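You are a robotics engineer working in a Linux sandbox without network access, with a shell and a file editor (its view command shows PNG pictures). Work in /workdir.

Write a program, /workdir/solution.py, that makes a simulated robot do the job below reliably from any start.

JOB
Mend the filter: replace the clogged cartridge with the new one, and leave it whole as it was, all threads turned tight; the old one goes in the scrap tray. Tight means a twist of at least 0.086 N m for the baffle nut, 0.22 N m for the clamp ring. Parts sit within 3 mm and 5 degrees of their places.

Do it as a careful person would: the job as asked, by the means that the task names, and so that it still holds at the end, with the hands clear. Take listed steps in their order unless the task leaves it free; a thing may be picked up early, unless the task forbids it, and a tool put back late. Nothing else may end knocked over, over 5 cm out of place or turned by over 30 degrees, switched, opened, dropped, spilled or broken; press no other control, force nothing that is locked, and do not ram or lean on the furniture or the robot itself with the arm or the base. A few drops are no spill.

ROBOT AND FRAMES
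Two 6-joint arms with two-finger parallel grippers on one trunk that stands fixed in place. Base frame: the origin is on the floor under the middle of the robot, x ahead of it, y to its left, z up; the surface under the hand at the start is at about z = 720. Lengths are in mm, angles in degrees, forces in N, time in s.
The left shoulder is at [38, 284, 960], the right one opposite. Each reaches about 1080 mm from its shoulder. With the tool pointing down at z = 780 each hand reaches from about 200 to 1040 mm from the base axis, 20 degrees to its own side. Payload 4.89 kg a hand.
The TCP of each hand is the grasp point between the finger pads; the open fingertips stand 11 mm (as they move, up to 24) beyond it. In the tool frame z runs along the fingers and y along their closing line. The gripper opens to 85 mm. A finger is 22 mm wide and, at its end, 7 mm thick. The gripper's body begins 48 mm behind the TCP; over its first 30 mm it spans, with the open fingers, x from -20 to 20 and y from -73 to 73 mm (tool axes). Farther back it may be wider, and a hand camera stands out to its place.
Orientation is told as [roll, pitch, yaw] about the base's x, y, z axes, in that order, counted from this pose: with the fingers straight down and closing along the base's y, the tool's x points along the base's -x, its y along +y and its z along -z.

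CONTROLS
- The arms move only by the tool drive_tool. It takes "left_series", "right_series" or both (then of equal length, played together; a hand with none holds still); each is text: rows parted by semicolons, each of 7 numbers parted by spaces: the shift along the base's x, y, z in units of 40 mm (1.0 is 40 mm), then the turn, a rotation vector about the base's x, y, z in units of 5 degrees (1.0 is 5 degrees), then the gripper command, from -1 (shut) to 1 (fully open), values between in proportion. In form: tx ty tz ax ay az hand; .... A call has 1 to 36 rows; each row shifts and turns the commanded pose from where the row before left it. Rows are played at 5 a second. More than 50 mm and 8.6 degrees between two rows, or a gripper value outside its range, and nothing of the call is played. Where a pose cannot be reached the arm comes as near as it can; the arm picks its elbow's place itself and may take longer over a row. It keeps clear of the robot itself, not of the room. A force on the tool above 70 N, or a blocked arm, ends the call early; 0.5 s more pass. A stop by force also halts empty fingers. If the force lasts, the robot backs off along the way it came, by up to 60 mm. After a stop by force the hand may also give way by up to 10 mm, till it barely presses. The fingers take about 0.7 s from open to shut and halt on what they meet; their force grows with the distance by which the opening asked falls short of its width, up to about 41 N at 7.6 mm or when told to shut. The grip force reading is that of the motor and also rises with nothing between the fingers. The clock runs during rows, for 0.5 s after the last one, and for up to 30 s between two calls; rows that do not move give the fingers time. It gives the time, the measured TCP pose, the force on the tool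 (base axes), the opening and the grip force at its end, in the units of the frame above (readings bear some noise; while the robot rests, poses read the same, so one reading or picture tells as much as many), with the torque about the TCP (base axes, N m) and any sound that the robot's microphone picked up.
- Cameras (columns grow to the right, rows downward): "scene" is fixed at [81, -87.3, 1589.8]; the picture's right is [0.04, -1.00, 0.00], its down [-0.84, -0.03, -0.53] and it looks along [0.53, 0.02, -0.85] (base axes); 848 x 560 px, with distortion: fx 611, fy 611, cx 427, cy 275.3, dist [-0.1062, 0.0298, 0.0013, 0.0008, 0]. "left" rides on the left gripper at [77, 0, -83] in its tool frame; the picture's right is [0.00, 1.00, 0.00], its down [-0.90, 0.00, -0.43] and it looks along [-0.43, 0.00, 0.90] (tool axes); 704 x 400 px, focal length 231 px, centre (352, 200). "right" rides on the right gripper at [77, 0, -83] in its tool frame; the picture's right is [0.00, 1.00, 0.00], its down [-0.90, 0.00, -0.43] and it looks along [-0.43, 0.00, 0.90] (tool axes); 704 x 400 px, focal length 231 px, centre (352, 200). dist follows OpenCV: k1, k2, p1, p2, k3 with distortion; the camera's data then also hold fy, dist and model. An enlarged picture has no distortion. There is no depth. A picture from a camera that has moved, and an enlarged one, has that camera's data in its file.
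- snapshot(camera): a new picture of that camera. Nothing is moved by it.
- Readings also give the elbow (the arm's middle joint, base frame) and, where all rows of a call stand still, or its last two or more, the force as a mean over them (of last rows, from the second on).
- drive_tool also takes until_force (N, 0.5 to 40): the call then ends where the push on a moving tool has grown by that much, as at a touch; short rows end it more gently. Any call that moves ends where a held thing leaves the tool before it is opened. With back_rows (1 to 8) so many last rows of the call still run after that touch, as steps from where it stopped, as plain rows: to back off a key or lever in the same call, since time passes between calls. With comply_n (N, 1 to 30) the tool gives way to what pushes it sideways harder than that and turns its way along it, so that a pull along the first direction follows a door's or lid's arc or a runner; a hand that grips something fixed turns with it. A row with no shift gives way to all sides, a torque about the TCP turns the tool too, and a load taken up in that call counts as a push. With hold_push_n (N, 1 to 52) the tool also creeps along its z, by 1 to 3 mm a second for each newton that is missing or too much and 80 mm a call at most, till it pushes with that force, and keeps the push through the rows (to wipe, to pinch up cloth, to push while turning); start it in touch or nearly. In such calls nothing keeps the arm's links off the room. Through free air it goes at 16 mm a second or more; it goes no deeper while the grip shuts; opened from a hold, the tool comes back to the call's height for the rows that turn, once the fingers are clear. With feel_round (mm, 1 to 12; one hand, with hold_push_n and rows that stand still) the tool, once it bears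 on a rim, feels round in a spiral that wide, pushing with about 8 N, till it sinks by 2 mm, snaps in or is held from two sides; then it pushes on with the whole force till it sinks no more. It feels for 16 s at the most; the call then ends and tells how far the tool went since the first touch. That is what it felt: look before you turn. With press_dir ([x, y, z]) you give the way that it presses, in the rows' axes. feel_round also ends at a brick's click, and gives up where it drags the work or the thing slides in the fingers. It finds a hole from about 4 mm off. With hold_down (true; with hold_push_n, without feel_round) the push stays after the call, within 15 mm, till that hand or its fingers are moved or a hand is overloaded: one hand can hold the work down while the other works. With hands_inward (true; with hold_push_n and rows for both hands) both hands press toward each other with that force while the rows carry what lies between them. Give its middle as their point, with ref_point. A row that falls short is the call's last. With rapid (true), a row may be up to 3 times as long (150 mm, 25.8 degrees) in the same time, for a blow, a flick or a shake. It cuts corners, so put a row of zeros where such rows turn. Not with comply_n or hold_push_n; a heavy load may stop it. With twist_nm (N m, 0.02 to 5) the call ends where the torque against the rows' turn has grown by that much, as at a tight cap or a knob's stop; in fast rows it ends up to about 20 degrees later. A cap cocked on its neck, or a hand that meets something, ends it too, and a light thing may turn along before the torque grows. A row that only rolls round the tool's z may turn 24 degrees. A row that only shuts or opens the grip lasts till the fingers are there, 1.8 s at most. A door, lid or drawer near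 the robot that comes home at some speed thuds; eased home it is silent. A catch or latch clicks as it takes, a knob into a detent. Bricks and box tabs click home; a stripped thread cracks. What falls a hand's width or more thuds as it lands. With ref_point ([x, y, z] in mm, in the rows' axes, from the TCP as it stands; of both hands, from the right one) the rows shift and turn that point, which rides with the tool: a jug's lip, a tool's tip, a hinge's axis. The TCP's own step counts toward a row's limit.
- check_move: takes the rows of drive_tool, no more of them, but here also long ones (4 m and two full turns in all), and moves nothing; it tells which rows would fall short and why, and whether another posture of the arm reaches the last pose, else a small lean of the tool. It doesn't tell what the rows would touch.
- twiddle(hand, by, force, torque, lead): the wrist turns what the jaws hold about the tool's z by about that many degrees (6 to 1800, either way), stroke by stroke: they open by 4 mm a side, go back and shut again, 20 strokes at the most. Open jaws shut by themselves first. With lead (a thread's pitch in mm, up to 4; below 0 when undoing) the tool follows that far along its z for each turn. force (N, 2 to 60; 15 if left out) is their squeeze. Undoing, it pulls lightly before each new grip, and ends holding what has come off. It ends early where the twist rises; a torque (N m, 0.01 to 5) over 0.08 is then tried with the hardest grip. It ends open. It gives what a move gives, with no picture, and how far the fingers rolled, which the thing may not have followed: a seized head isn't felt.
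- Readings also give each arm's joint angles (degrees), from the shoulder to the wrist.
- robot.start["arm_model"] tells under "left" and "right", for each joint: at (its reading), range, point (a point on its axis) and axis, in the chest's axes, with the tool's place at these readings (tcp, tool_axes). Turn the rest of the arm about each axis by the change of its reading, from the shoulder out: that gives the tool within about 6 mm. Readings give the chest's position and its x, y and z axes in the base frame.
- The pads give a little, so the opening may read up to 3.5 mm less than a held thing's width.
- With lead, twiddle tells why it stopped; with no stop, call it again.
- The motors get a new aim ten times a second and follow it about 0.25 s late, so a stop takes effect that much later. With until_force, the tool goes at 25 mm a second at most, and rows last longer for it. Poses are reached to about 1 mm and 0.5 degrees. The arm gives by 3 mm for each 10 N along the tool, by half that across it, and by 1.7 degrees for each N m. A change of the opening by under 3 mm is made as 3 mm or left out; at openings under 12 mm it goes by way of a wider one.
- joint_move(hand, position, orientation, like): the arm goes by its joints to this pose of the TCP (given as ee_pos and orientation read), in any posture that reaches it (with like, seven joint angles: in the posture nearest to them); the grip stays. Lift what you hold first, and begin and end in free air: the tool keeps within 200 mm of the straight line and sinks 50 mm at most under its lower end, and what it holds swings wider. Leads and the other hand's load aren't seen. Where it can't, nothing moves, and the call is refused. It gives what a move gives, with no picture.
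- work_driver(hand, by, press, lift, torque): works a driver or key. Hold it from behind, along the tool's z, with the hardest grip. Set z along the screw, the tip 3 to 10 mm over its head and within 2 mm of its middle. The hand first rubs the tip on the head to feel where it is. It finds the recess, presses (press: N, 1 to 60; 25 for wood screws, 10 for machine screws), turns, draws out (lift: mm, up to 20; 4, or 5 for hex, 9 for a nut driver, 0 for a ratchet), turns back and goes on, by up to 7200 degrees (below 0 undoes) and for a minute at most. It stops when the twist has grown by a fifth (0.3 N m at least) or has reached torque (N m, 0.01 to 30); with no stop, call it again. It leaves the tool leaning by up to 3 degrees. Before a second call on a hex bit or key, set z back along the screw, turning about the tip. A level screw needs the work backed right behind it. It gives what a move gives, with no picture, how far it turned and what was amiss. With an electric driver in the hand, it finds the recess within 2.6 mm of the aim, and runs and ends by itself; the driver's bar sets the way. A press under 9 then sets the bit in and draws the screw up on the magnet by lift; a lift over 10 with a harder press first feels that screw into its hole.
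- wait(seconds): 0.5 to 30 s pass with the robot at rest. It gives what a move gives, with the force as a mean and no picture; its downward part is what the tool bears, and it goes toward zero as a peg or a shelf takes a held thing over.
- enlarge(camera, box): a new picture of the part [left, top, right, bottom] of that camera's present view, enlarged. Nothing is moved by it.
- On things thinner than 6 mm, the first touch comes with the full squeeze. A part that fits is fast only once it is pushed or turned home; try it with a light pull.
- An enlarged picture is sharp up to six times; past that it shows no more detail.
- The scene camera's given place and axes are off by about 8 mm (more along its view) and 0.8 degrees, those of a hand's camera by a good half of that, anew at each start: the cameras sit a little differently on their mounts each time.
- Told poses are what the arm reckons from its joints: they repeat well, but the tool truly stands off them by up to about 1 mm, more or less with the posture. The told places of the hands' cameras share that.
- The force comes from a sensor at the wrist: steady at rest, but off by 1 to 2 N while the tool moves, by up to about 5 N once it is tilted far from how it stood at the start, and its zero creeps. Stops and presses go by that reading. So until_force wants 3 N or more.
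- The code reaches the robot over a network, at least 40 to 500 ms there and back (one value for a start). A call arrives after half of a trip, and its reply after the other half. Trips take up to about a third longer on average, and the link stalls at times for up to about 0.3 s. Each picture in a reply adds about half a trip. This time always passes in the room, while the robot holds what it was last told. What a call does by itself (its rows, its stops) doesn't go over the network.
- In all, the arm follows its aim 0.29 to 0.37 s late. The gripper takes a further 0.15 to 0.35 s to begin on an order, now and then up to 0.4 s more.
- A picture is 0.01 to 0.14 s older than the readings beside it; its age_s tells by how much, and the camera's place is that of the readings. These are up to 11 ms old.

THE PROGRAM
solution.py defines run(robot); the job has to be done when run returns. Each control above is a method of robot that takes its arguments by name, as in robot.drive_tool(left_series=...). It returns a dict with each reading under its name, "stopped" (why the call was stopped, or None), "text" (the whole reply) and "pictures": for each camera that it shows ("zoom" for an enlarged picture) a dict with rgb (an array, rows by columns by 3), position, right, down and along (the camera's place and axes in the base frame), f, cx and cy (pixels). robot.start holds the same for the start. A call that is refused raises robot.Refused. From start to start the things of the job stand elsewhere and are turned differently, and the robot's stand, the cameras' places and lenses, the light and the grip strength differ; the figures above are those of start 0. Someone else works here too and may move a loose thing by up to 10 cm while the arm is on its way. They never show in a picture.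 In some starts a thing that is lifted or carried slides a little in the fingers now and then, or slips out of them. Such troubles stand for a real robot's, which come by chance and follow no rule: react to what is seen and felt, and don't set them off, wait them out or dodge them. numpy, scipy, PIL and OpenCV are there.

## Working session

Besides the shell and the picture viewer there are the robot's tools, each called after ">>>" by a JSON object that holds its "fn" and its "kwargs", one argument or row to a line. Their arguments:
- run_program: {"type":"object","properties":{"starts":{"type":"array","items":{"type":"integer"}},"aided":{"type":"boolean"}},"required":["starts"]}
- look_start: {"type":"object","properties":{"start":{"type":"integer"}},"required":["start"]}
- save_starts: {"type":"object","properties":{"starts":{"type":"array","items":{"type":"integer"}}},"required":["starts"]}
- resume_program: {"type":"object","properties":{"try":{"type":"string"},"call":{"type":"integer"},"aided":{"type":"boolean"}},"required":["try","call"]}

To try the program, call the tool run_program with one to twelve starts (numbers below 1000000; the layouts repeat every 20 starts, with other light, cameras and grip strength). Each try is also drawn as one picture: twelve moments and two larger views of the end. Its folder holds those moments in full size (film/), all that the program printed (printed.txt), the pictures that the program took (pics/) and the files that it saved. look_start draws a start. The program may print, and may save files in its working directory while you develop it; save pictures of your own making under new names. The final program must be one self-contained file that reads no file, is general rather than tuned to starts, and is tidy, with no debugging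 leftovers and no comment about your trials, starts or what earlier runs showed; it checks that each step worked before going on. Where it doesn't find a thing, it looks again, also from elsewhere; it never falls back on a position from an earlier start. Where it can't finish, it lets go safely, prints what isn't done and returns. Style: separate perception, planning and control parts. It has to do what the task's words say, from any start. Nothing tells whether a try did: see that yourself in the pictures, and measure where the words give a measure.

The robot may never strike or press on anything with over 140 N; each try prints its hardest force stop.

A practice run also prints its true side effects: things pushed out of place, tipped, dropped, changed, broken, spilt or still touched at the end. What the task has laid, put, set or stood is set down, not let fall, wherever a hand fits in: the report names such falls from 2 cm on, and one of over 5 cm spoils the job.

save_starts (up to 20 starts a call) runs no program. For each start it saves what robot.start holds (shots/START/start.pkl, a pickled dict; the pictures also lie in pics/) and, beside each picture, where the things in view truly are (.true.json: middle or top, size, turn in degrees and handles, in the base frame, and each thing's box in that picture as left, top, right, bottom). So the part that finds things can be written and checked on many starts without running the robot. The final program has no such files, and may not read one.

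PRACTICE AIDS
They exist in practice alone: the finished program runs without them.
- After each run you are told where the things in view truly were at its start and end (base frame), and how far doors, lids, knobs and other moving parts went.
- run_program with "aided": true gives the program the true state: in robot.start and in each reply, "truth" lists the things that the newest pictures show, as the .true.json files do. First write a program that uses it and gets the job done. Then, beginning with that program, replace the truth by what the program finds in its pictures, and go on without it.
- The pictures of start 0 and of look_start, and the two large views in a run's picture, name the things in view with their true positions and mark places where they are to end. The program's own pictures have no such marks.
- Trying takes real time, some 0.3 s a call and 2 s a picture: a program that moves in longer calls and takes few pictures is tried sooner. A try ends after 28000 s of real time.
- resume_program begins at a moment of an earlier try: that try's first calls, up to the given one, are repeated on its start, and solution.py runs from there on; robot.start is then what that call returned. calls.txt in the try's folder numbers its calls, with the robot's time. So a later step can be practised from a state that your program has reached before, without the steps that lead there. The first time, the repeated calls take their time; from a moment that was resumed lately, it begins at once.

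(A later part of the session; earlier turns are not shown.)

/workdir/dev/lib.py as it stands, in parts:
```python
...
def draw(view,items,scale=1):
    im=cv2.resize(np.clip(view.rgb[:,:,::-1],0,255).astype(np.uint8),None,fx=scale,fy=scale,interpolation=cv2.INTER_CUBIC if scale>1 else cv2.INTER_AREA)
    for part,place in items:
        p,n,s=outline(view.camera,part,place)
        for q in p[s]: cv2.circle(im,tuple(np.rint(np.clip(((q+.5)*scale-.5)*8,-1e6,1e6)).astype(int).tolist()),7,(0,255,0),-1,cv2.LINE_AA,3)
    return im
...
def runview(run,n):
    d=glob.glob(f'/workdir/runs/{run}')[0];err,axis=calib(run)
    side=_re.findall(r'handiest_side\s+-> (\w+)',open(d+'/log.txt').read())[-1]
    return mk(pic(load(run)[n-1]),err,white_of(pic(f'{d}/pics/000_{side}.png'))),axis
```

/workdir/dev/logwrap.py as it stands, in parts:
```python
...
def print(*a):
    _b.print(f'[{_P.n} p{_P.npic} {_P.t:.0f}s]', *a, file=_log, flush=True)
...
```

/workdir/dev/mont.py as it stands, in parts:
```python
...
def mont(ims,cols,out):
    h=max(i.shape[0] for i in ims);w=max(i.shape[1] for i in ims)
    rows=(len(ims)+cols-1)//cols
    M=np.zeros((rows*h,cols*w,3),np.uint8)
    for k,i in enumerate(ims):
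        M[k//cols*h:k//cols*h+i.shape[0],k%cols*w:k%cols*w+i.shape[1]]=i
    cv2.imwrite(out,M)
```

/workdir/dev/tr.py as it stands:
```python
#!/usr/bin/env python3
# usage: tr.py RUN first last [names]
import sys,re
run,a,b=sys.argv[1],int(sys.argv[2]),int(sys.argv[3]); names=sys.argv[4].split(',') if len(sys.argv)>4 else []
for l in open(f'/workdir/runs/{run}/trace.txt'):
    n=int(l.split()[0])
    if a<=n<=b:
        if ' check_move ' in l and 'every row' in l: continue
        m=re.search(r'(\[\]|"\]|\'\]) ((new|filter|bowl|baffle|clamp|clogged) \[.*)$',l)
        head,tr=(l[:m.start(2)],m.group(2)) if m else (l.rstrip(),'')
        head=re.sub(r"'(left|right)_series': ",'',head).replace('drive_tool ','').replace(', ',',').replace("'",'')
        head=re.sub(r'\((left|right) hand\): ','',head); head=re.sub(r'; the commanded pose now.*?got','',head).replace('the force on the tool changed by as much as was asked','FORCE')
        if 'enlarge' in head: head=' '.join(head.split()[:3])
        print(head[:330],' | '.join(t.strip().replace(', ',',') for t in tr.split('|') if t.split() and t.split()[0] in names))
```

```bash
cd /workdir && python3 dev/tr.py 024_start42 318 331 new | cut -c1-330; echo; python3 dev/tr.py 024_start43 296 301 new| cut -c1-330; echo; python3 dev/tr.py 024_start51 516 521 new| cut -c1-330; echo;  python3 dev/tr.py 024_start54 340 345 new| cut -c1-330; grep -h "^330 \|^300 " runs/024_start42/trace.txt runs/024_start43/trace.txt | cut -c1-700
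```

```text
319 651.2 {15} [[806.2,-108.5,870.6],[0.1,-0.2,49.8],[-0.6,0.1,-0.8],[0.0,-0.07,0.0],85.1,0.2] []  new [795,-133,732] y1 t90
320 651.2 enlarge new [795,-133,732] y1 t90
322 657.2 {12} [[794.1,-96.8,773.2],[0.0,45.0,91.6],[0.1,-0.5,0.2],[0.1,-0.06,0.0],38.3,0.1] []  new [853,-133,732] y46 t90
323 659.9 {8,until_force: 5.0} [[794.6,-124.1,746.6],[-0.1,44.9,91.6],[-0.9,-0.5,0.4],[0.12,-0.14,0.11],38.3,0.0] []  new [865,-129,732] y47 t90
324 661.7 {1} [[794.6,-124.0,746.8],[-0.1,44.9,92.1],[-0.4,-0.6,0.5],[0.16,-0.1,0.05],0.0,17.5] []  new [865,-129,732] y47 t90
325 663.5 {3} [[794.6,-124.0,746.7],[-0.1,44.9,92.1],[-0.2,-0.5,0.7],[0.16,-0.08,0.03],0.0,17.0] []  new [865,-129,732] y47 t90
326 665.5 {5} [[793.9,-85.7,785.3],[-0.1,44.9,92.1],[-0.3,-0.8,-0.7],[0.02,-0.1,0.02],0.0,16.8] []  new [865,-129,732] y47 t90
327 667.7 {1} [[793.8,-85.5,785.3],[-0.1,44.9,92.1],[-0.4,-1.0,-0.4],[0.09,-0.1,0.04],84.8,0.1] []  new [865,-129,732] y47 t90
328 667.7 check_move {3}  [right hand would fall short: row 1 (row 1: joint 3 at its end (1 is at the shoulder); short by 10.0 mm and 15.0 degrees; another posture of the arm reaches the last pose)]  new [865,-129,732] y47 t90
330 671.0 {23} [[787.6,-92.9,868.4],[-0.7,38.8,72.8],[-0.6,-0.3,1.1],[0.15,-0.11,0.05],84.8,0.1] [right hand out of reach,approached as far as the arm can: row 6 (row 6: joint 3 at its end (1 is at the shoulder); short by 1.0 mm and 4.0 degrees)]  new [865,-129,732] y47 t90
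331 672.6 {3} [[787.4,-93.0,868.1],[-0.6,38.8,72.9],[-0.3,-0.4,1.0],[0.16,-0.09,0.03],84.8,0.2] []  new [865,-129,732] y47 t90

296 517.8 {8,until_force: 5} [[685.0,-91.0,749.0],[-0.2,-44.7,-149.7],[1.3,-1.0,0.4],[0.21,0.02,-0.23],23.0,22.3] []  new [673,-98,740] y13 t180
297 519.5 {7,until_force: 5} [[684.9,-91.0,745.7],[-0.2,-44.7,-149.7],[0.4,-0.2,1.0],[0.07,-0.01,-0.12],23.0,21.8] ["stopped in row 6 FORCE"]  new [673,-98,736] y13 t180
298 520.4 {1} [[684.9,-91.0,745.7],[-0.2,-44.7,-149.7],[0.2,-0.2,0.7],[0.07,-0.05,-0.09],23.0,21.6] []  new [673,-98,736] y13 t180
299 521.8 {1} [[684.9,-91.0,745.7],[-0.2,-44.7,-149.7],[0.3,-0.1,0.6],[0.06,-0.06,-0.09],36.8,0.1] []  new [673,-98,736] y13 t180
300 523.1 {3} [[703.5,-79.9,768.7],[-0.2,-44.5,-149.7],[0.8,-0.4,0.0],[0.06,0.07,-0.15],36.8,0.1] [right hand out of reach,approached as far as the arm can: row 3 (row 3: joint 3 at its end (1 is at the shoulder); short by 8.0 mm and 0.0 degrees)]  new [673,-98,736] y13 t180
301 524.5 {3} [[703.3,-80.2,768.9],[-0.2,-44.5,-149.7],[1.0,-0.1,0.2],[0.05,0.06,-0.14],36.8,0.1] []  new [673,-98,736] y13 t180

516 926.2 {7,until_force: 5} [[599.2,70.4,754.6],[0.4,39.8,30.2],[1.9,-2.7,-0.7],[0.25,0.24,-0.34],23.2,43.0] []  new [587,64,743] y75 t165
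517 928.3 {7,until_force: 5} [[599.3,70.1,749.7],[0.4,39.9,30.2],[2.1,-2.4,0.4],[0.18,0.33,-0.33],23.2,42.9] ["stopped in row 6 FORCE"]  new [587,63,739] y75 t165
518 929.4 {1} [[599.3,70.1,749.7],[0.4,39.9,30.2],[1.8,-2.6,-0.4],[0.17,0.3,-0.33],23.2,42.8] []  new [587,63,739] y75 t165
519 931.0 {1} [[599.3,70.1,749.7],[0.4,39.9,30.2],[2.0,-2.4,-0.9],[0.16,0.32,-0.31],37.2,0.1] [] 
520 932.4 {3} [[617.6,80.8,775.7],[0.4,39.7,30.2],[1.9,-2.4,-0.2],[0.2,0.24,-0.31],37.2,0.0] [right hand out of reach,approached as far as the arm can: row 3 (row 3: joint 3 at its end (1 is at the shoulder); short by 6.0 mm and 0.0 degrees)] 
521 934.0 {3} [[617.2,80.4,776.0],[0.4,39.8,30.2],[2.0,-2.2,-0.2],[0.18,0.26,-0.31],37.2,0.0] [] 

340 580.3 check_move {5}  [left hand would fall short: row 4,5 (row 4: joint 3 at its end (1 is at the shoulder); short by 9.0 mm and 36.0 degrees; no clear posture reaches the last pose from here)]  new [625,-106,742] y-89 t90
341 580.3 check_move {6}  [left hand would fall short: row 4,5 (row 4: joint 3 at its end (1 is at the shoulder); short by 5.0 mm and 18.0 degrees; another posture of the arm reaches the last pose)]  new [625,-106,742] y-89 t90
342 580.3 check_move {5}  [left hand would fall short: row 4,5 (row 4: joint 3 at its end (1 is at the shoulder); short by 9.0 mm and 36.0 degrees; no clear posture reaches the last pose from here)]  new [625,-106,742] y-89 t90
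344 588.9 {32} [[636.4,-100.1,789.7],[-0.5,36.4,-13.6],[1.5,0.8,0.1],[-0.09,0.1,0.06],23.6,43.1] [left hand out of reach,approached as far as the arm can: row 26 (row 26: joint 3 at its end (1 is at the shoulder); short by 2.0 mm and 8.0 degrees)]  new [625,-97,778] y40 t161
345 590.3 {3} [[636.3,-100.1,789.7],[-0.5,36.4,-13.7],[1.7,1.0,-0.2],[-0.11,0.14,0.08],23.6,42.6] []  new [625,-97,778] y40 t161
300 620.1 drive_tool {'right_series': 3} [[806.1, -108.6, 790.1], [0.0, 0.1, 0.1], [-0.2, -0.1, -0.3], [0.02, -0.02, 0.02], 39.9, 0.1] [] new [806, -110, 736] y-88 t0 | filter [601, -109, 760] y-93 t0 | bowl [605, 0, 755] y-90 t0 | baffle [625, 110, 728] y-22 t0 | clamp [604, 0, 728] y11 t0 | clogged [755, 145, 740] y-90 t0
330 671.0 drive_tool {'right_series': 23} [[787.6, -92.9, 868.4], [-0.7, 38.8, 72.8], [-0.6, -0.3, 1.1], [0.15, -0.11, 0.05], 84.8, 0.1] ['right hand out of reach, approached as far as the arm can: row 6 (row 6: joint 3 at its end (1 is at the shoulder); short by 1.0 mm and 4.0 degrees)'] new [865, -129, 732] y47 t90 | filter [601, -109, 760] y-93 t0 | bowl [605, 0, 755] y-90 t0 | baffle [625, 110, 728] y-22 t0 | clamp [604, 0, 728] y11 t0 | clogged [755, 145, 740] y-90 t0
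300 523.1 drive_tool {'right_series': 3} [[703.5, -79.9, 768.7], [-0.2, -44.5, -149.7], [0.8, -0.4, 0.0], [0.06, 0.07, -0.15], 36.8, 0.1] ['right hand out of reach, approached as far as the arm can: row 3 (row 3: joint 3 at its end (1 is at the shoulder); short by 8.0 mm and 0.0 degrees)'] new [673, -98, 736] y13 t180 | filter [583, -168, 760] y-135 t0 | bowl [503, 72, 755] y-135 t0 | clamp [502, 72, 728] y-41 t0 | clogged [707, 63, 740] y-135 t0
330 567.9 drive_tool {'right_series': 8, 'until_force': 5.0} [[681.3, -132.4, 745.8], [-0.1, 44.9, 123.4], [-0.9, 0.3, 2.0], [0.14, 0.12, 0.06], 38.1, 0.0] [] new [685, -140, 732] y33 t90 | filter [583, -168, 760] y-135 t0 | bowl [503, 72, 755] y-135 t0 | clamp [502, 72, 728] y-41 t0 | clogged [707, 63, 740] y-135 t0
```

```bash
cd /workdir && for x in "43 328 345" "44 296 308" "46 418 431" "51 500 517" "53 376 425"; do set -- $x; echo "== $x"; python3 dev/tr.py 024_start$1 $2 $3 new | grep -v check_move | cut -c1-200; awk -v a=$2 -v b=$3 '{n=substr($1,2)+0; if(n>=a&&n<=b)print}' runs/024_start$1/log.txt | grep -v "\[\] \[\]" | cut -c1-160; done
```

```text
== 43 328 345
329 565.5 {15} [[665.7,-108.7,774.6],[-0.1,44.9,123.4],[-0.8,0.1,2.3],[0.19,0.14,0.07],38.1,0.1] []  new [685,-140,732] y33 t90
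330 567.9 {8,until_force: 5.0} [[681.3,-132.4,745.8],[-0.1,44.9,123.4],[-0.9,0.3,2.0],[0.14,0.12,0.06],38.1,0.0] []  new [685,-140,732] y33 t90
331 569.4 {1} [[681.3,-132.4,745.9],[-0.1,44.9,123.4],[-1.0,0.6,2.0],[0.09,0.08,0.07],24.0,21.9] []  new [685,-140,732] y34 t90
332 570.6 {2,until_force: 12} [[681.3,-132.5,756.7],[-0.1,44.8,123.4],[-0.5,0.6,1.3],[0.09,0.13,0.0],24.0,22.2] []  new [685,-140,743] y34 t90
334 579.8 {36} [[683.6,-94.9,783.1],[0.4,-38.7,-128.1],[0.2,0.3,-0.1],[0.02,-0.02,-0.07],24.0,22.2] []  new [676,-105,773] y139 t174
335 581.3 {4} [[684.9,-90.5,783.4],[-0.1,-45.9,-150.1],[0.6,-0.4,0.1],[0.1,-0.04,-0.13],24.0,21.6] []  new [672,-98,775] y116 t179
336 581.3 enlarge new [672,-98,775] y116 t179
342 590.9 {35} [[695.8,-90.9,782.5],[0.2,-60.2,59.7],[1.3,-1.0,-1.1],[0.09,0.13,0.26],24.0,22.2] []  new [703,-77,777] y-34 t165
343 593.2 {7,until_force: 5} [[695.3,-90.6,753.9],[0.2,-59.9,59.6],[1.7,-0.7,-0.4],[-0.03,0.2,0.26],24.0,21.1] ["stopped in row 7 FORCE"]  new [702,-77,748] y-34 t165
344 593.2 enlarge new [703,-77,748] y-34 t165
345 595.2 {3} [[695.8,-90.9,753.6],[0.2,-60.0,59.6],[1.3,-0.8,-1.3],[0.11,0.12,0.23],24.0,21.7] []  new [703,-77,748] y-34 t165
[332 p45 571s] > _put  ASIDE
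[336 p46 581s]    find check_grasp new cartridge [([673.9, -97.1, 772.4], 14.4, 0.79, 0.5)] [0.78, 0.72]
[336 p46 581s]    check_grasp  -> [12.82  0.24 24.79] -60.2945295715641
[344 p47 593s] Trying again: the new cartridge is not in the fingers as it should be
[344 p47 593s] > let_go 
== 44 296 308
296 515.7 enlarge new [619,-100,732] y121 t90
298 519.8 {15} [[623.8,-95.9,871.4],[-0.1,0.0,49.9],[0.1,-0.4,-0.3],[0.05,0.01,0.0],85.2,0.0] []  new [619,-100,732] y121 t90
299 519.8 enlarge new [619,-100,732] y121 t90
301 525.2 {11} [[649.8,-81.4,774.3],[-0.1,45.2,31.5],[0.3,-1.6,-0.9],[0.1,0.06,-0.12],38.4,0.0] []  new [619,-100,732] y121 t90
302 527.6 {8,until_force: 5.0} [[626.4,-95.9,746.1],[-0.1,45.1,31.5],[0.4,-1.6,-1.1],[0.1,0.08,-0.11],38.4,0.0] []  new [619,-100,732] y121 t90
303 529.3 {1} [[626.5,-95.7,746.0],[-0.1,45.1,32.0],[0.2,-1.8,-0.7],[0.15,0.03,-0.13],23.6,43.7] []  new [619,-100,732] y121 t90
304 530.5 {2,until_force: 12} [[626.4,-95.4,756.2],[-0.1,45.0,32.0],[0.0,-1.8,-1.7],[0.11,0.06,-0.13],23.6,43.5] []  new [619,-100,742] y121 t90
306 535.2 {15} [[648.8,-97.7,784.0],[0.3,-45.1,-0.1],[-0.6,-0.8,-0.3],[0.11,-0.05,0.04],23.6,43.3] []  new [663,-98,775] y20 t179
307 535.2 enlarge new [663,-98,775] y20 t179
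308 537.0 {3} [[648.9,-97.6,784.0],[0.3,-45.1,-0.1],[-0.7,-0.6,-0.5],[0.09,-0.08,0.02],23.6,43.7] []  new [663,-98,775] y20 t179
[299 p38 520s]    find <genexpr> new cartridge [([619.1, -100.3, 731.6], 90.0, 0.8, 0.89)] []
[299 p38 520s] > _pick  new cartridge 
[304 p38 530s] > _put  ASIDE
[307 p39 535s] Trying again: the new cartridge is not in the fingers as it should be
[307 p39 535s] > let_go 
== 46 418 431
418 660.3 {12} [[625.1,-119.2,873.0],[-0.1,0.2,-49.9],[1.1,-1.0,-0.4],[0.15,0.16,-0.02],85.3,0.1] []  new [623,-121,732] y-89 t90
419 660.3 enlarge new [623,-121,732] y-89 t90
421 664.4 {15} [[624.9,-119.2,873.0],[0.0,0.2,50.3],[0.1,-0.3,-0.2],[0.05,0.0,-0.01],85.3,0.0] []  new [623,-121,732] y-89 t90
422 664.4 enlarge new [623,-121,732] y-89 t90
424 669.4 {12} [[652.3,-118.6,779.5],[-0.1,34.9,2.3],[0.7,-0.5,1.4],[0.05,-0.03,0.0],38.0,0.1] []  new [623,-121,732] y-89 t90
425 671.7 {8,until_force: 5.0} [[630.0,-120.7,747.5],[-0.1,34.7,2.3],[2.1,-1.2,1.9],[0.14,0.1,-0.05],38.0,0.1] []  new [623,-121,732] y-89 t90
426 673.2 {1} [[630.1,-120.8,747.8],[0.0,34.8,2.4],[1.3,-1.4,1.8],[0.15,0.1,-0.07],23.2,30.8] []  new [623,-121,732] y-87 t90
427 674.3 {2,until_force: 12} [[630.2,-120.7,757.8],[0.0,34.8,2.4],[1.3,-0.9,0.1],[0.14,0.1,-0.04],23.2,30.8] []  new [623,-121,742] y-87 t90
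429 679.5 {17} [[691.0,-58.4,782.6],[0.2,-49.2,29.9],[-0.9,-1.6,0.1],[0.19,-0.02,0.1],23.2,31.1] []  new [704,-51,773] y-75 t6
430 679.5 enlarge new [704,-51,773] y-75 t6
431 681.3 {3} [[691.1,-58.3,782.6],[0.2,-49.2,29.9],[-0.9,-1.6,0.0],[0.19,-0.03,0.09],23.2,30.4] []  new [704,-50,773] y-75 t6
[422 p61 664s]    find <genexpr> new cartridge [([623.5, -120.6, 730.8], 84.0, 0.73, 0.94)] [0.67]
[422 p61 664s] > _pick  new cartridge 
[427 p61 674s] > _put  ASIDE
[430 p62 680s] Trying again: the new cartridge is not in the fingers as it should be
[430 p62 680s] > let_go 
== 51 500 517
500 901.5 {8,until_force: 5.0} [[603.8,28.6,747.4],[0.0,-34.8,-134.7],[1.7,-2.5,-0.4],[0.24,0.24,-0.26],38.0,0.0] []  new [599,22,732] y-45 t90
501 903.2 {1} [[603.8,28.6,747.4],[0.0,-34.8,-135.2],[1.6,-2.5,0.3],[0.28,0.23,-0.27],23.2,42.5] []  new [598,23,732] y-45 t90
502 904.5 {2,until_force: 12} [[604.1,28.5,757.5],[0.0,-34.8,-135.2],[1.3,-2.2,-0.8],[0.2,0.2,-0.23],23.2,42.6] []  new [598,23,742] y-45 t90
507 915.0 {34} [[585.3,78.1,782.1],[0.1,55.0,90.2],[1.3,-1.1,0.2],[0.12,0.12,-0.12],23.2,43.3] []  new [585,62,775] y135 t180
508 915.0 enlarge new [585,62,775] y135 t180
512 920.5 {10} [[599.9,70.0,789.4],[0.4,39.8,30.1],[1.5,-2.6,-0.6],[0.22,0.19,-0.32],23.2,42.4] []  new [588,63,778] y75 t165
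513 921.6 {1} [[599.9,70.2,789.1],[-0.2,39.9,29.8],[2.0,-2.3,-0.5],[0.2,0.24,-0.31],23.2,43.3] []  new [588,63,778] y76 t165
514 922.7 {1} [[599.8,70.1,789.1],[-0.2,40.0,29.8],[2.0,-2.3,-0.7],[0.19,0.24,-0.31],23.2,42.9] []  new [588,63,778] y76 t165
515 923.9 {1} [[598.7,70.5,789.2],[-0.2,40.0,29.8],[2.2,-2.6,-0.5],[0.24,0.26,-0.35],23.2,42.8] []  new [586,64,778] y76 t165
516 926.2 {7,until_force: 5} [[599.2,70.4,754.6],[0.4,39.8,30.2],[1.9,-2.7,-0.7],[0.25,0.24,-0.34],23.2,43.0] []  new [587,64,743] y75 t165
517 928.3 {7,until_force: 5} [[599.3,70.1,749.7],[0.4,39.9,30.2],[2.1,-2.4,0.4],[0.18,0.33,-0.33],23.2,42.9] ["stopped in row 6 FORCE"]  new [587,63,739] y75 t165
[502 p60 904s] > _put  ASIDE
[508 p61 915s]    find check_grasp new cartridge [([585.0, 57.1, 772.4], 15.1, 0.91, 0.99)] [0.91, 0.91]
[508 p61 915s]    check_grasp  -> [-6.2   0.48 35.05] 39.93909438870861
== 53 376 425
377 695.7 {10} [[553.2,-20.1,981.1],[0.1,-0.3,0.2],[0.0,0.4,-0.2],[-0.07,-0.02,-0.02],85.3,0.2] []  new [490,-18,732] y-179 t90
378 695.7 enlarge new [490,-18,732] y-179 t90
380 700.9 {10} [[490.0,-19.0,868.2],[-0.2,0.3,-50.2],[0.0,-0.2,0.0],[0.01,-0.01,0.0],85.3,0.1] []  new [490,-18,732] y-179 t90
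381 700.9 enlarge new [490,-18,732] y-179 t90
383 705.6 {15} [[490.0,-19.2,868.4],[0.0,0.0,49.9],[-0.6,-0.1,-0.2],[0.02,-0.11,-0.01],85.3,0.0] []  new [490,-18,732] y-179 t90
384 705.6 enlarge new [490,-18,732] y-179 t90
386 711.2 {12} [[489.4,17.8,773.3],[0.1,45.0,91.1],[-0.5,-1.2,1.2],[0.29,-0.08,0.07],38.1,0.0] []  new [490,-18,732] y-179 t90
387 713.8 {8,until_force: 5.0} [[489.0,-6.2,750.0],[0.2,44.9,91.2],[-0.4,-1.4,1.3],[0.28,-0.07,0.03],38.1,0.0] ["stopped in row 8 FORCE"]  new [488,-18,732] y-179 t90
388 715.4 {3} [[489.0,-6.1,750.3],[0.1,44.9,91.2],[-0.1,-1.5,0.9],[0.26,-0.04,0.0],38.1,0.0] []  new [488,-18,732] y-179 t90
389 717.2 {5} [[488.6,32.7,789.1],[0.1,44.9,91.2],[-0.8,-1.8,0.5],[0.23,-0.09,0.01],38.1,0.0] []  new [488,-18,732] y-179 t90
390 719.2 {1} [[488.7,33.2,788.9],[0.1,44.9,91.2],[-0.5,-1.9,0.7],[0.26,-0.06,0.0],85.3,0.1] []  new [488,-18,732] y-179 t90
392 724.9 {22} [[490.6,-18.6,866.6],[0.0,0.1,-50.0],[-1.0,0.7,-0.1],[-0.12,-0.15,0.03],85.3,0.0] []  new [488,-18,732] y-179 t90
393 724.9 enlarge new [488,-18,732] y-179 t90
395 729.6 {15} [[490.5,-18.6,866.7],[0.1,0.1,49.7],[-0.4,0.5,0.3],[-0.07,-0.08,0.0],85.3,0.0] []  new [488,-18,732] y-179 t90
396 729.6 enlarge new [488,-18,732] y-179 t90
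398 735.0 {12} [[488.2,17.3,774.0],[-0.2,45.1,90.9],[-0.7,-1.5,1.5],[0.31,-0.06,0.06],38.4,0.1] []  new [488,-18,732] y-179 t90
399 737.6 {8,until_force: 5.0} [[487.8,-6.4,748.8],[-0.2,45.0,90.9],[-0.4,-1.8,1.0],[0.3,-0.05,-0.01],38.4,0.2] ["stopped in row 8 FORCE"]  new [487,-18,732] y-179 t90
400 739.1 {3} [[487.8,-6.2,749.0],[-0.3,45.0,90.9],[-0.4,-1.8,0.8],[0.28,-0.06,-0.01],38.4,0.1] []  new [487,-18,732] y-179 t90
401 741.0 {5} [[486.6,32.9,788.3],[-0.3,45.0,90.9],[-0.5,-1.4,1.3],[0.3,-0.05,-0.03],38.4,0.0] []  new [487,-18,732] y-179 t90
402 742.9 {1} [[486.6,32.8,788.2],[-0.3,45.0,90.9],[-0.5,-1.4,1.1],[0.28,-0.06,-0.02],85.3,0.1] []  new [487,-18,732] y-179 t90
404 748.7 {22} [[488.9,-18.4,866.8],[-0.1,0.0,-49.8],[-0.4,0.1,-0.1],[-0.03,-0.08,0.01],85.3,0.0] []  new [487,-18,732] y-179 t90
405 748.7 enlarge new [487,-18,732] y-179 t90
407 753.4 {15} [[488.8,-18.5,866.8],[0.0,0.1,49.9],[-0.4,0.2,-0.4],[-0.03,-0.09,0.0],85.3,0.1] []  new [487,-18,732] y-179 t90
408 753.4 enlarge new [487,-18,732] y-179 t90
410 759.0 {12} [[486.5,18.1,773.6],[0.0,45.0,91.3],[-0.1,-1.7,0.9],[0.27,-0.03,0.0],38.4,0.1] []  new [487,-18,732] y-179 t90
411 761.6 {8,until_force: 5.0} [[486.9,-7.7,749.6],[0.0,44.9,91.3],[-0.4,-1.6,0.9],[0.3,-0.04,0.0],38.4,0.1] ["stopped in row 8 FORCE"]  new [487,-18,732] y-179 t90
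412 763.1 {3} [[487.0,-7.5,749.8],[0.0,44.9,91.3],[-1.1,-1.6,1.3],[0.33,-0.11,0.06],38.4,0.1] []  new [487,-18,732] y-179 t90
413 765.0 {5} [[485.9,31.6,788.8],[-0.1,44.9,91.3],[-0.5,-1.5,1.2],[0.27,-0.1,0.02],38.4,0.0] []  new [487,-18,732] y-179 t90
414 767.0 {1} [[486.0,31.6,788.6],[-0.1,44.9,90.9],[-0.1,-1.2,0.7],[0.17,-0.05,-0.02],85.3,0.0] []  new [487,-18,732] y-179 t90
416 772.7 {22} [[489.0,-17.7,867.1],[0.2,0.0,-50.1],[-0.4,0.1,0.1],[-0.02,-0.1,0.0],85.3,0.1] []  new [487,-18,732] y-179 t90
417 772.7 enlarge new [487,-18,732] y-179 t90
419 777.5 {15} [[487.4,-18.0,867.2],[0.4,0.0,49.8],[-0.3,0.0,0.5],[0.0,-0.06,0.01],85.3,0.0] []  new [487,-18,732] y-179 t90
420 777.5 enlarge new [487,-18,732] y-179 t90
422 783.4 {12} [[486.1,18.0,774.0],[0.2,44.8,91.1],[-0.3,-1.3,1.2],[0.26,-0.04,0.01],37.7,0.1] []  new [487,-18,732] y-179 t90
423 786.1 {8,until_force: 5.0} [[487.2,-8.6,748.5],[0.2,44.8,91.1],[-0.4,-0.9,1.2],[0.2,-0.02,-0.03],37.7,0.4] ["stopped in row 8 FORCE"]  new [487,-18,732] y-179 t90
424 787.6 {1} [[487.2,-8.6,748.6],[0.2,44.8,91.1],[-0.4,-1.7,0.8],[0.26,-0.06,0.0],23.1,25.8] []  new [487,-18,732] y-179 t90
425 788.9 {2,until_force: 12} [[486.6,-7.3,758.0],[0.2,44.8,91.1],[-0.8,-1.9,0.2],[0.29,-0.11,0.03],23.1,26.1] []  new [487,-17,741] y-179 t90
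[378 p57 696s]    find <genexpr> new cartridge [([489.8, -19.0, 733.7], 91.4, 0.73, 0.92)] [0.54]
[378 p57 696s] > _inspect  new cartridge 
[384 p59 706s]    find <genexpr> new cartridge [([489.8, -18.2, 731.8], 89.7, 0.68, 0.83)] []
[384 p59 706s] > _pick  new cartridge 
[387 p59 714s] Trying again: the fingers met something on the way to the new cartridge
[387 p59 714s] > let_go 
[390 p59 719s] > _inspect  new cartridge 
[396 p61 730s]    find <genexpr> new cartridge [([488.3, -18.2, 731.7], 89.6, 0.68, 0.88)] []
[396 p61 730s] > _pick  new cartridge 
[399 p61 738s] Trying again: the fingers met something on the way to the new cartridge
[399 p61 738s] > let_go 
[402 p61 743s] > _inspect  new cartridge 
[408 p63 753s]    find <genexpr> new cartridge [([487.1, -18.2, 732.0], 89.9, 0.68, 0.88)] []
[408 p63 753s] > _pick  new cartridge 
[411 p63 762s] Trying again: the fingers met something on the way to the new cartridge
[411 p63 762s] > let_go 
[414 p63 767s] > _inspect  new cartridge 
[420 p65 778s]    find <genexpr> new cartridge [([487.1, -18.2, 731.9], 89.9, 0.7, 0.94)] []
[420 p65 778s] > _pick  new cartridge 
[425 p65 789s] > _put  ASIDE
```

```bash
cd /workdir && cat dev/mont.py dev/data.py; cat > /tmp/v.py <<'EOF'
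exec(open('/workdir/dev/lib.py').read())
ims=[]
for r,n in (('024_start43',46),('024_start44',39),('024_start46',62),('024_start51',61)):
    v,ax=runview(r,n); ims.append(draw(v,[]))
mont(ims,2,'/workdir/dev/m.png')
EOF
python3 /tmp/v.py; grep -h "check_grasp new" runs/024*/log.txt | awk '{print $10,$11,$12}' | sort -k2 | head -8; grep -h -A1 "check_grasp new" runs/024*/log.txt | grep -v "^--" | paste - - | awk '{ if ($NF>15 || $NF<-15) print $10,$11,$12,$NF}'
```

```text
import cv2,numpy as np,sys
def mont(ims,cols,out):
    h=max(i.shape[0] for i in ims);w=max(i.shape[1] for i in ims)
    rows=(len(ims)+cols-1)//cols
    M=np.zeros((rows*h,cols*w,3),np.uint8)
    for k,i in enumerate(ims):
        M[k//cols*h:k//cols*h+i.shape[0],k%cols*w:k%cols*w+i.shape[1]]=i
    cv2.imwrite(out,M)
import json,glob,os,cv2,numpy as np
def load(run):
    run=glob.glob(f'/workdir/runs/{run}')[0]
    fs=sorted((f for f in glob.glob(run+'/pics/*.png') if not os.path.basename(f).startswith('000')),key=lambda f:int(os.path.basename(f).split('_')[0]))
    L=[json.loads(l) for l in open(run+'/truth.jsonl')]
    out=[];tr={}
    for f,l in zip(fs,L):
        tr={**tr,**l['truth']};l['truth']=tr;l['file']=f;out.append(l)
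    return out
def pic(f):
    if isinstance(f,dict): f=f['file']
    d=json.load(open(f[:-4]+'.json'));d['rgb']=cv2.imread(f)[:,:,::-1].copy();return d
def poses(run):
    run=glob.glob(f'/workdir/runs/{run}')[0];P={};last=None
    import re
    for l in open(run+'/trace.txt'):
        m=re.search(r'\[\[([^\]]*)\], \[([^\]]*)\]',l)
        if m and l.split()[2] not in('enlarge','snapshot'): last=np.array(eval(m.group(1)+','+m.group(2)))
        P[int(l.split()[0])]=last
    return P
  
  
  
815.9], 0.1, 0.71,
842.9], 0.2, 0.75,
842.0], 0.2, 0.81,
842.8], 0.3, 0.74,
841.9], 0.3, 0.77,
772.7], 92.8, 0.81, -89.61482420457224
773.6], 13.7, 0.91, 41.11457813090477
774.9], 14.7, 0.91, 40.71271783061736
772.6], 93.0, 0.86, 90.32199176693864
774.1], 10.3, 0.55, -55.98130414991675
773.7], 15.2, 0.9, 39.42183847135663
775.0], 0.6, 0.86, -45.5447475113425
775.8], 1.1, 0.85, -45.944850010104574
775.4], 4.5, 0.83, -45.87810064463805
775.4], 0.4, 0.78, -44.70987493837979
772.4], 14.4, 0.79, -60.2945295715641
[344 p47 593s] be
771.7], 93.3, 0.83, -89.81732296666345
771.7], 16.5, 0.92, 38.69572287627926
[307 p39 535s] be
773.3], 13.9, 0.93, 41.09319394259594
776.2], 75.6, 0.8, -63.4603275217103
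[430 p62 680s] be
772.4], 15.1, 0.91, 39.93909438870861
771.8], 92.9, 0.83, -89.83211788451362
775.6], 1.6, 0.84, -45.984329614732296
774.5], 1.1, 0.79, -45.926340322596346
771.3], 94.3, 0.85, -89.90412816477966
770.1], 93.4, 0.84, 90.23302854577102
771.5], 93.5, 0.84, -90.01766000887777
771.8], 14.9, 0.89, 40.502665151452135
775.0], 6.7, 0.94, 38.34054298424115
774.8], 1.6, 0.86, -46.623005946469185
774.7], 2.0, 0.8, -46.27825301059339
774.9], 1.2, 0.86, -44.61129085675108
773.8], 1.6, 0.84, -44.05407245324178
774.0], 0.5, 0.82, -44.98729701025926
771.2], 14.4, 0.91, 40.47105059568026
735.2], 1.0, 0.89, 41.496372909628214
774.0], 9.3, 0.92, 34.34683361200231
774.7], 0.5, 0.81, -43.765812577597
```

View /workdir/dev/m.png

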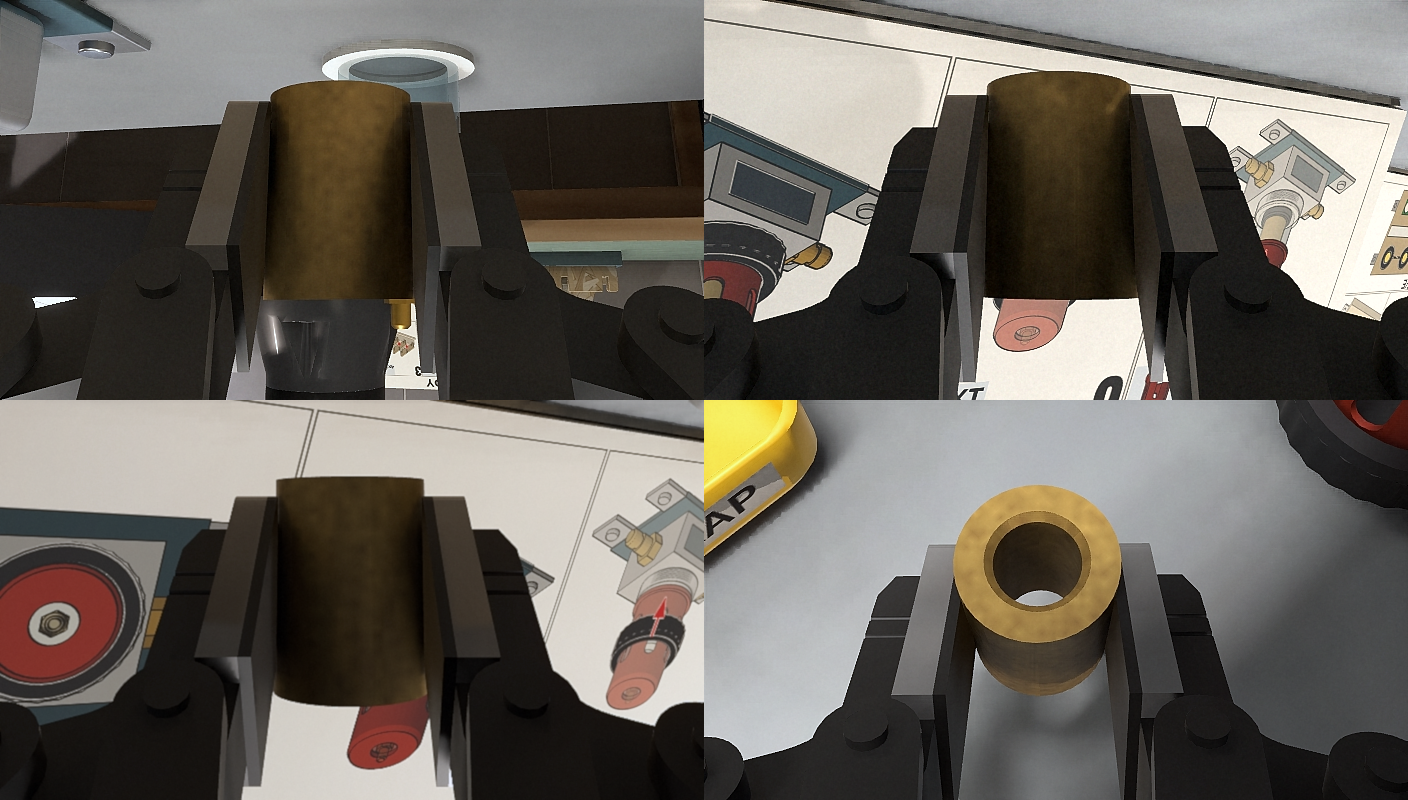

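```bash
cd /workdir && cat > dev/t_slides.py <<'EOF'
import glob,re,sys
import numpy as np
H={'bowl guard':55,'bowl':55,'baffle nut':29.5,'new cartridge':31,'clogged cartridge':31}
n=0
for pat in sys.argv[1:]:
  for d in sorted(glob.glob(f'/workdir/runs/{pat}_start*')):
    L=open(d+'/log.txt').read().split('\n');T={l.split()[0]:l for l in open(d+'/trace.txt')}
    for a,b in zip(L,L[1:]):
        m=re.search(r'find check_grasp (.*?) \[\(\[.*?\], (\S+), (\S+),',a); k=re.search(r'check_grasp  -> \[(.*?)\] (\S+)',b)
        if m and k:
            f=np.array(k.group(1).split(),float);lean=float(k.group(2));n+=1
            if abs(lean)<25 and (abs(lean)>1.8 or np.linalg.norm(f-[0,0,H[m.group(1)]])>1.8):
                key={'bowl guard':'bowl','bowl':'filter'}.get(m.group(1),m.group(1).split()[0])
                t=re.search(key+r' \[[^|]*',T[a[1:].split()[0]])
                print(d[-11:],a.split()[0],m.group(1),f.round(1),round(lean,1),m.group(3),t and t.group(0))
print(n)
EOF
python3 dev/t_slides.py 022 023 024
```

```text
023_start25 [244 clogged cartridge [ 0.3  0.3 33.1] -0.5 0.73 clogged [707, 63, 777] y-135 t0

023_start35 [291 baffle nut [-0.4 -0.2 31.4] -0.3 0.63 baffle [583, -17, 834] y44 t0 
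024_start40 [251 clogged cartridge [-0.3  0.3 34.3] -0.2 0.85 clogged [707, -8, 775] y-135 t0

024_start43 [136 bowl guard [-1.5  0.  55.4] 2.0 0.82 bowl [504, 73, 794] y-135 t2 
194
```

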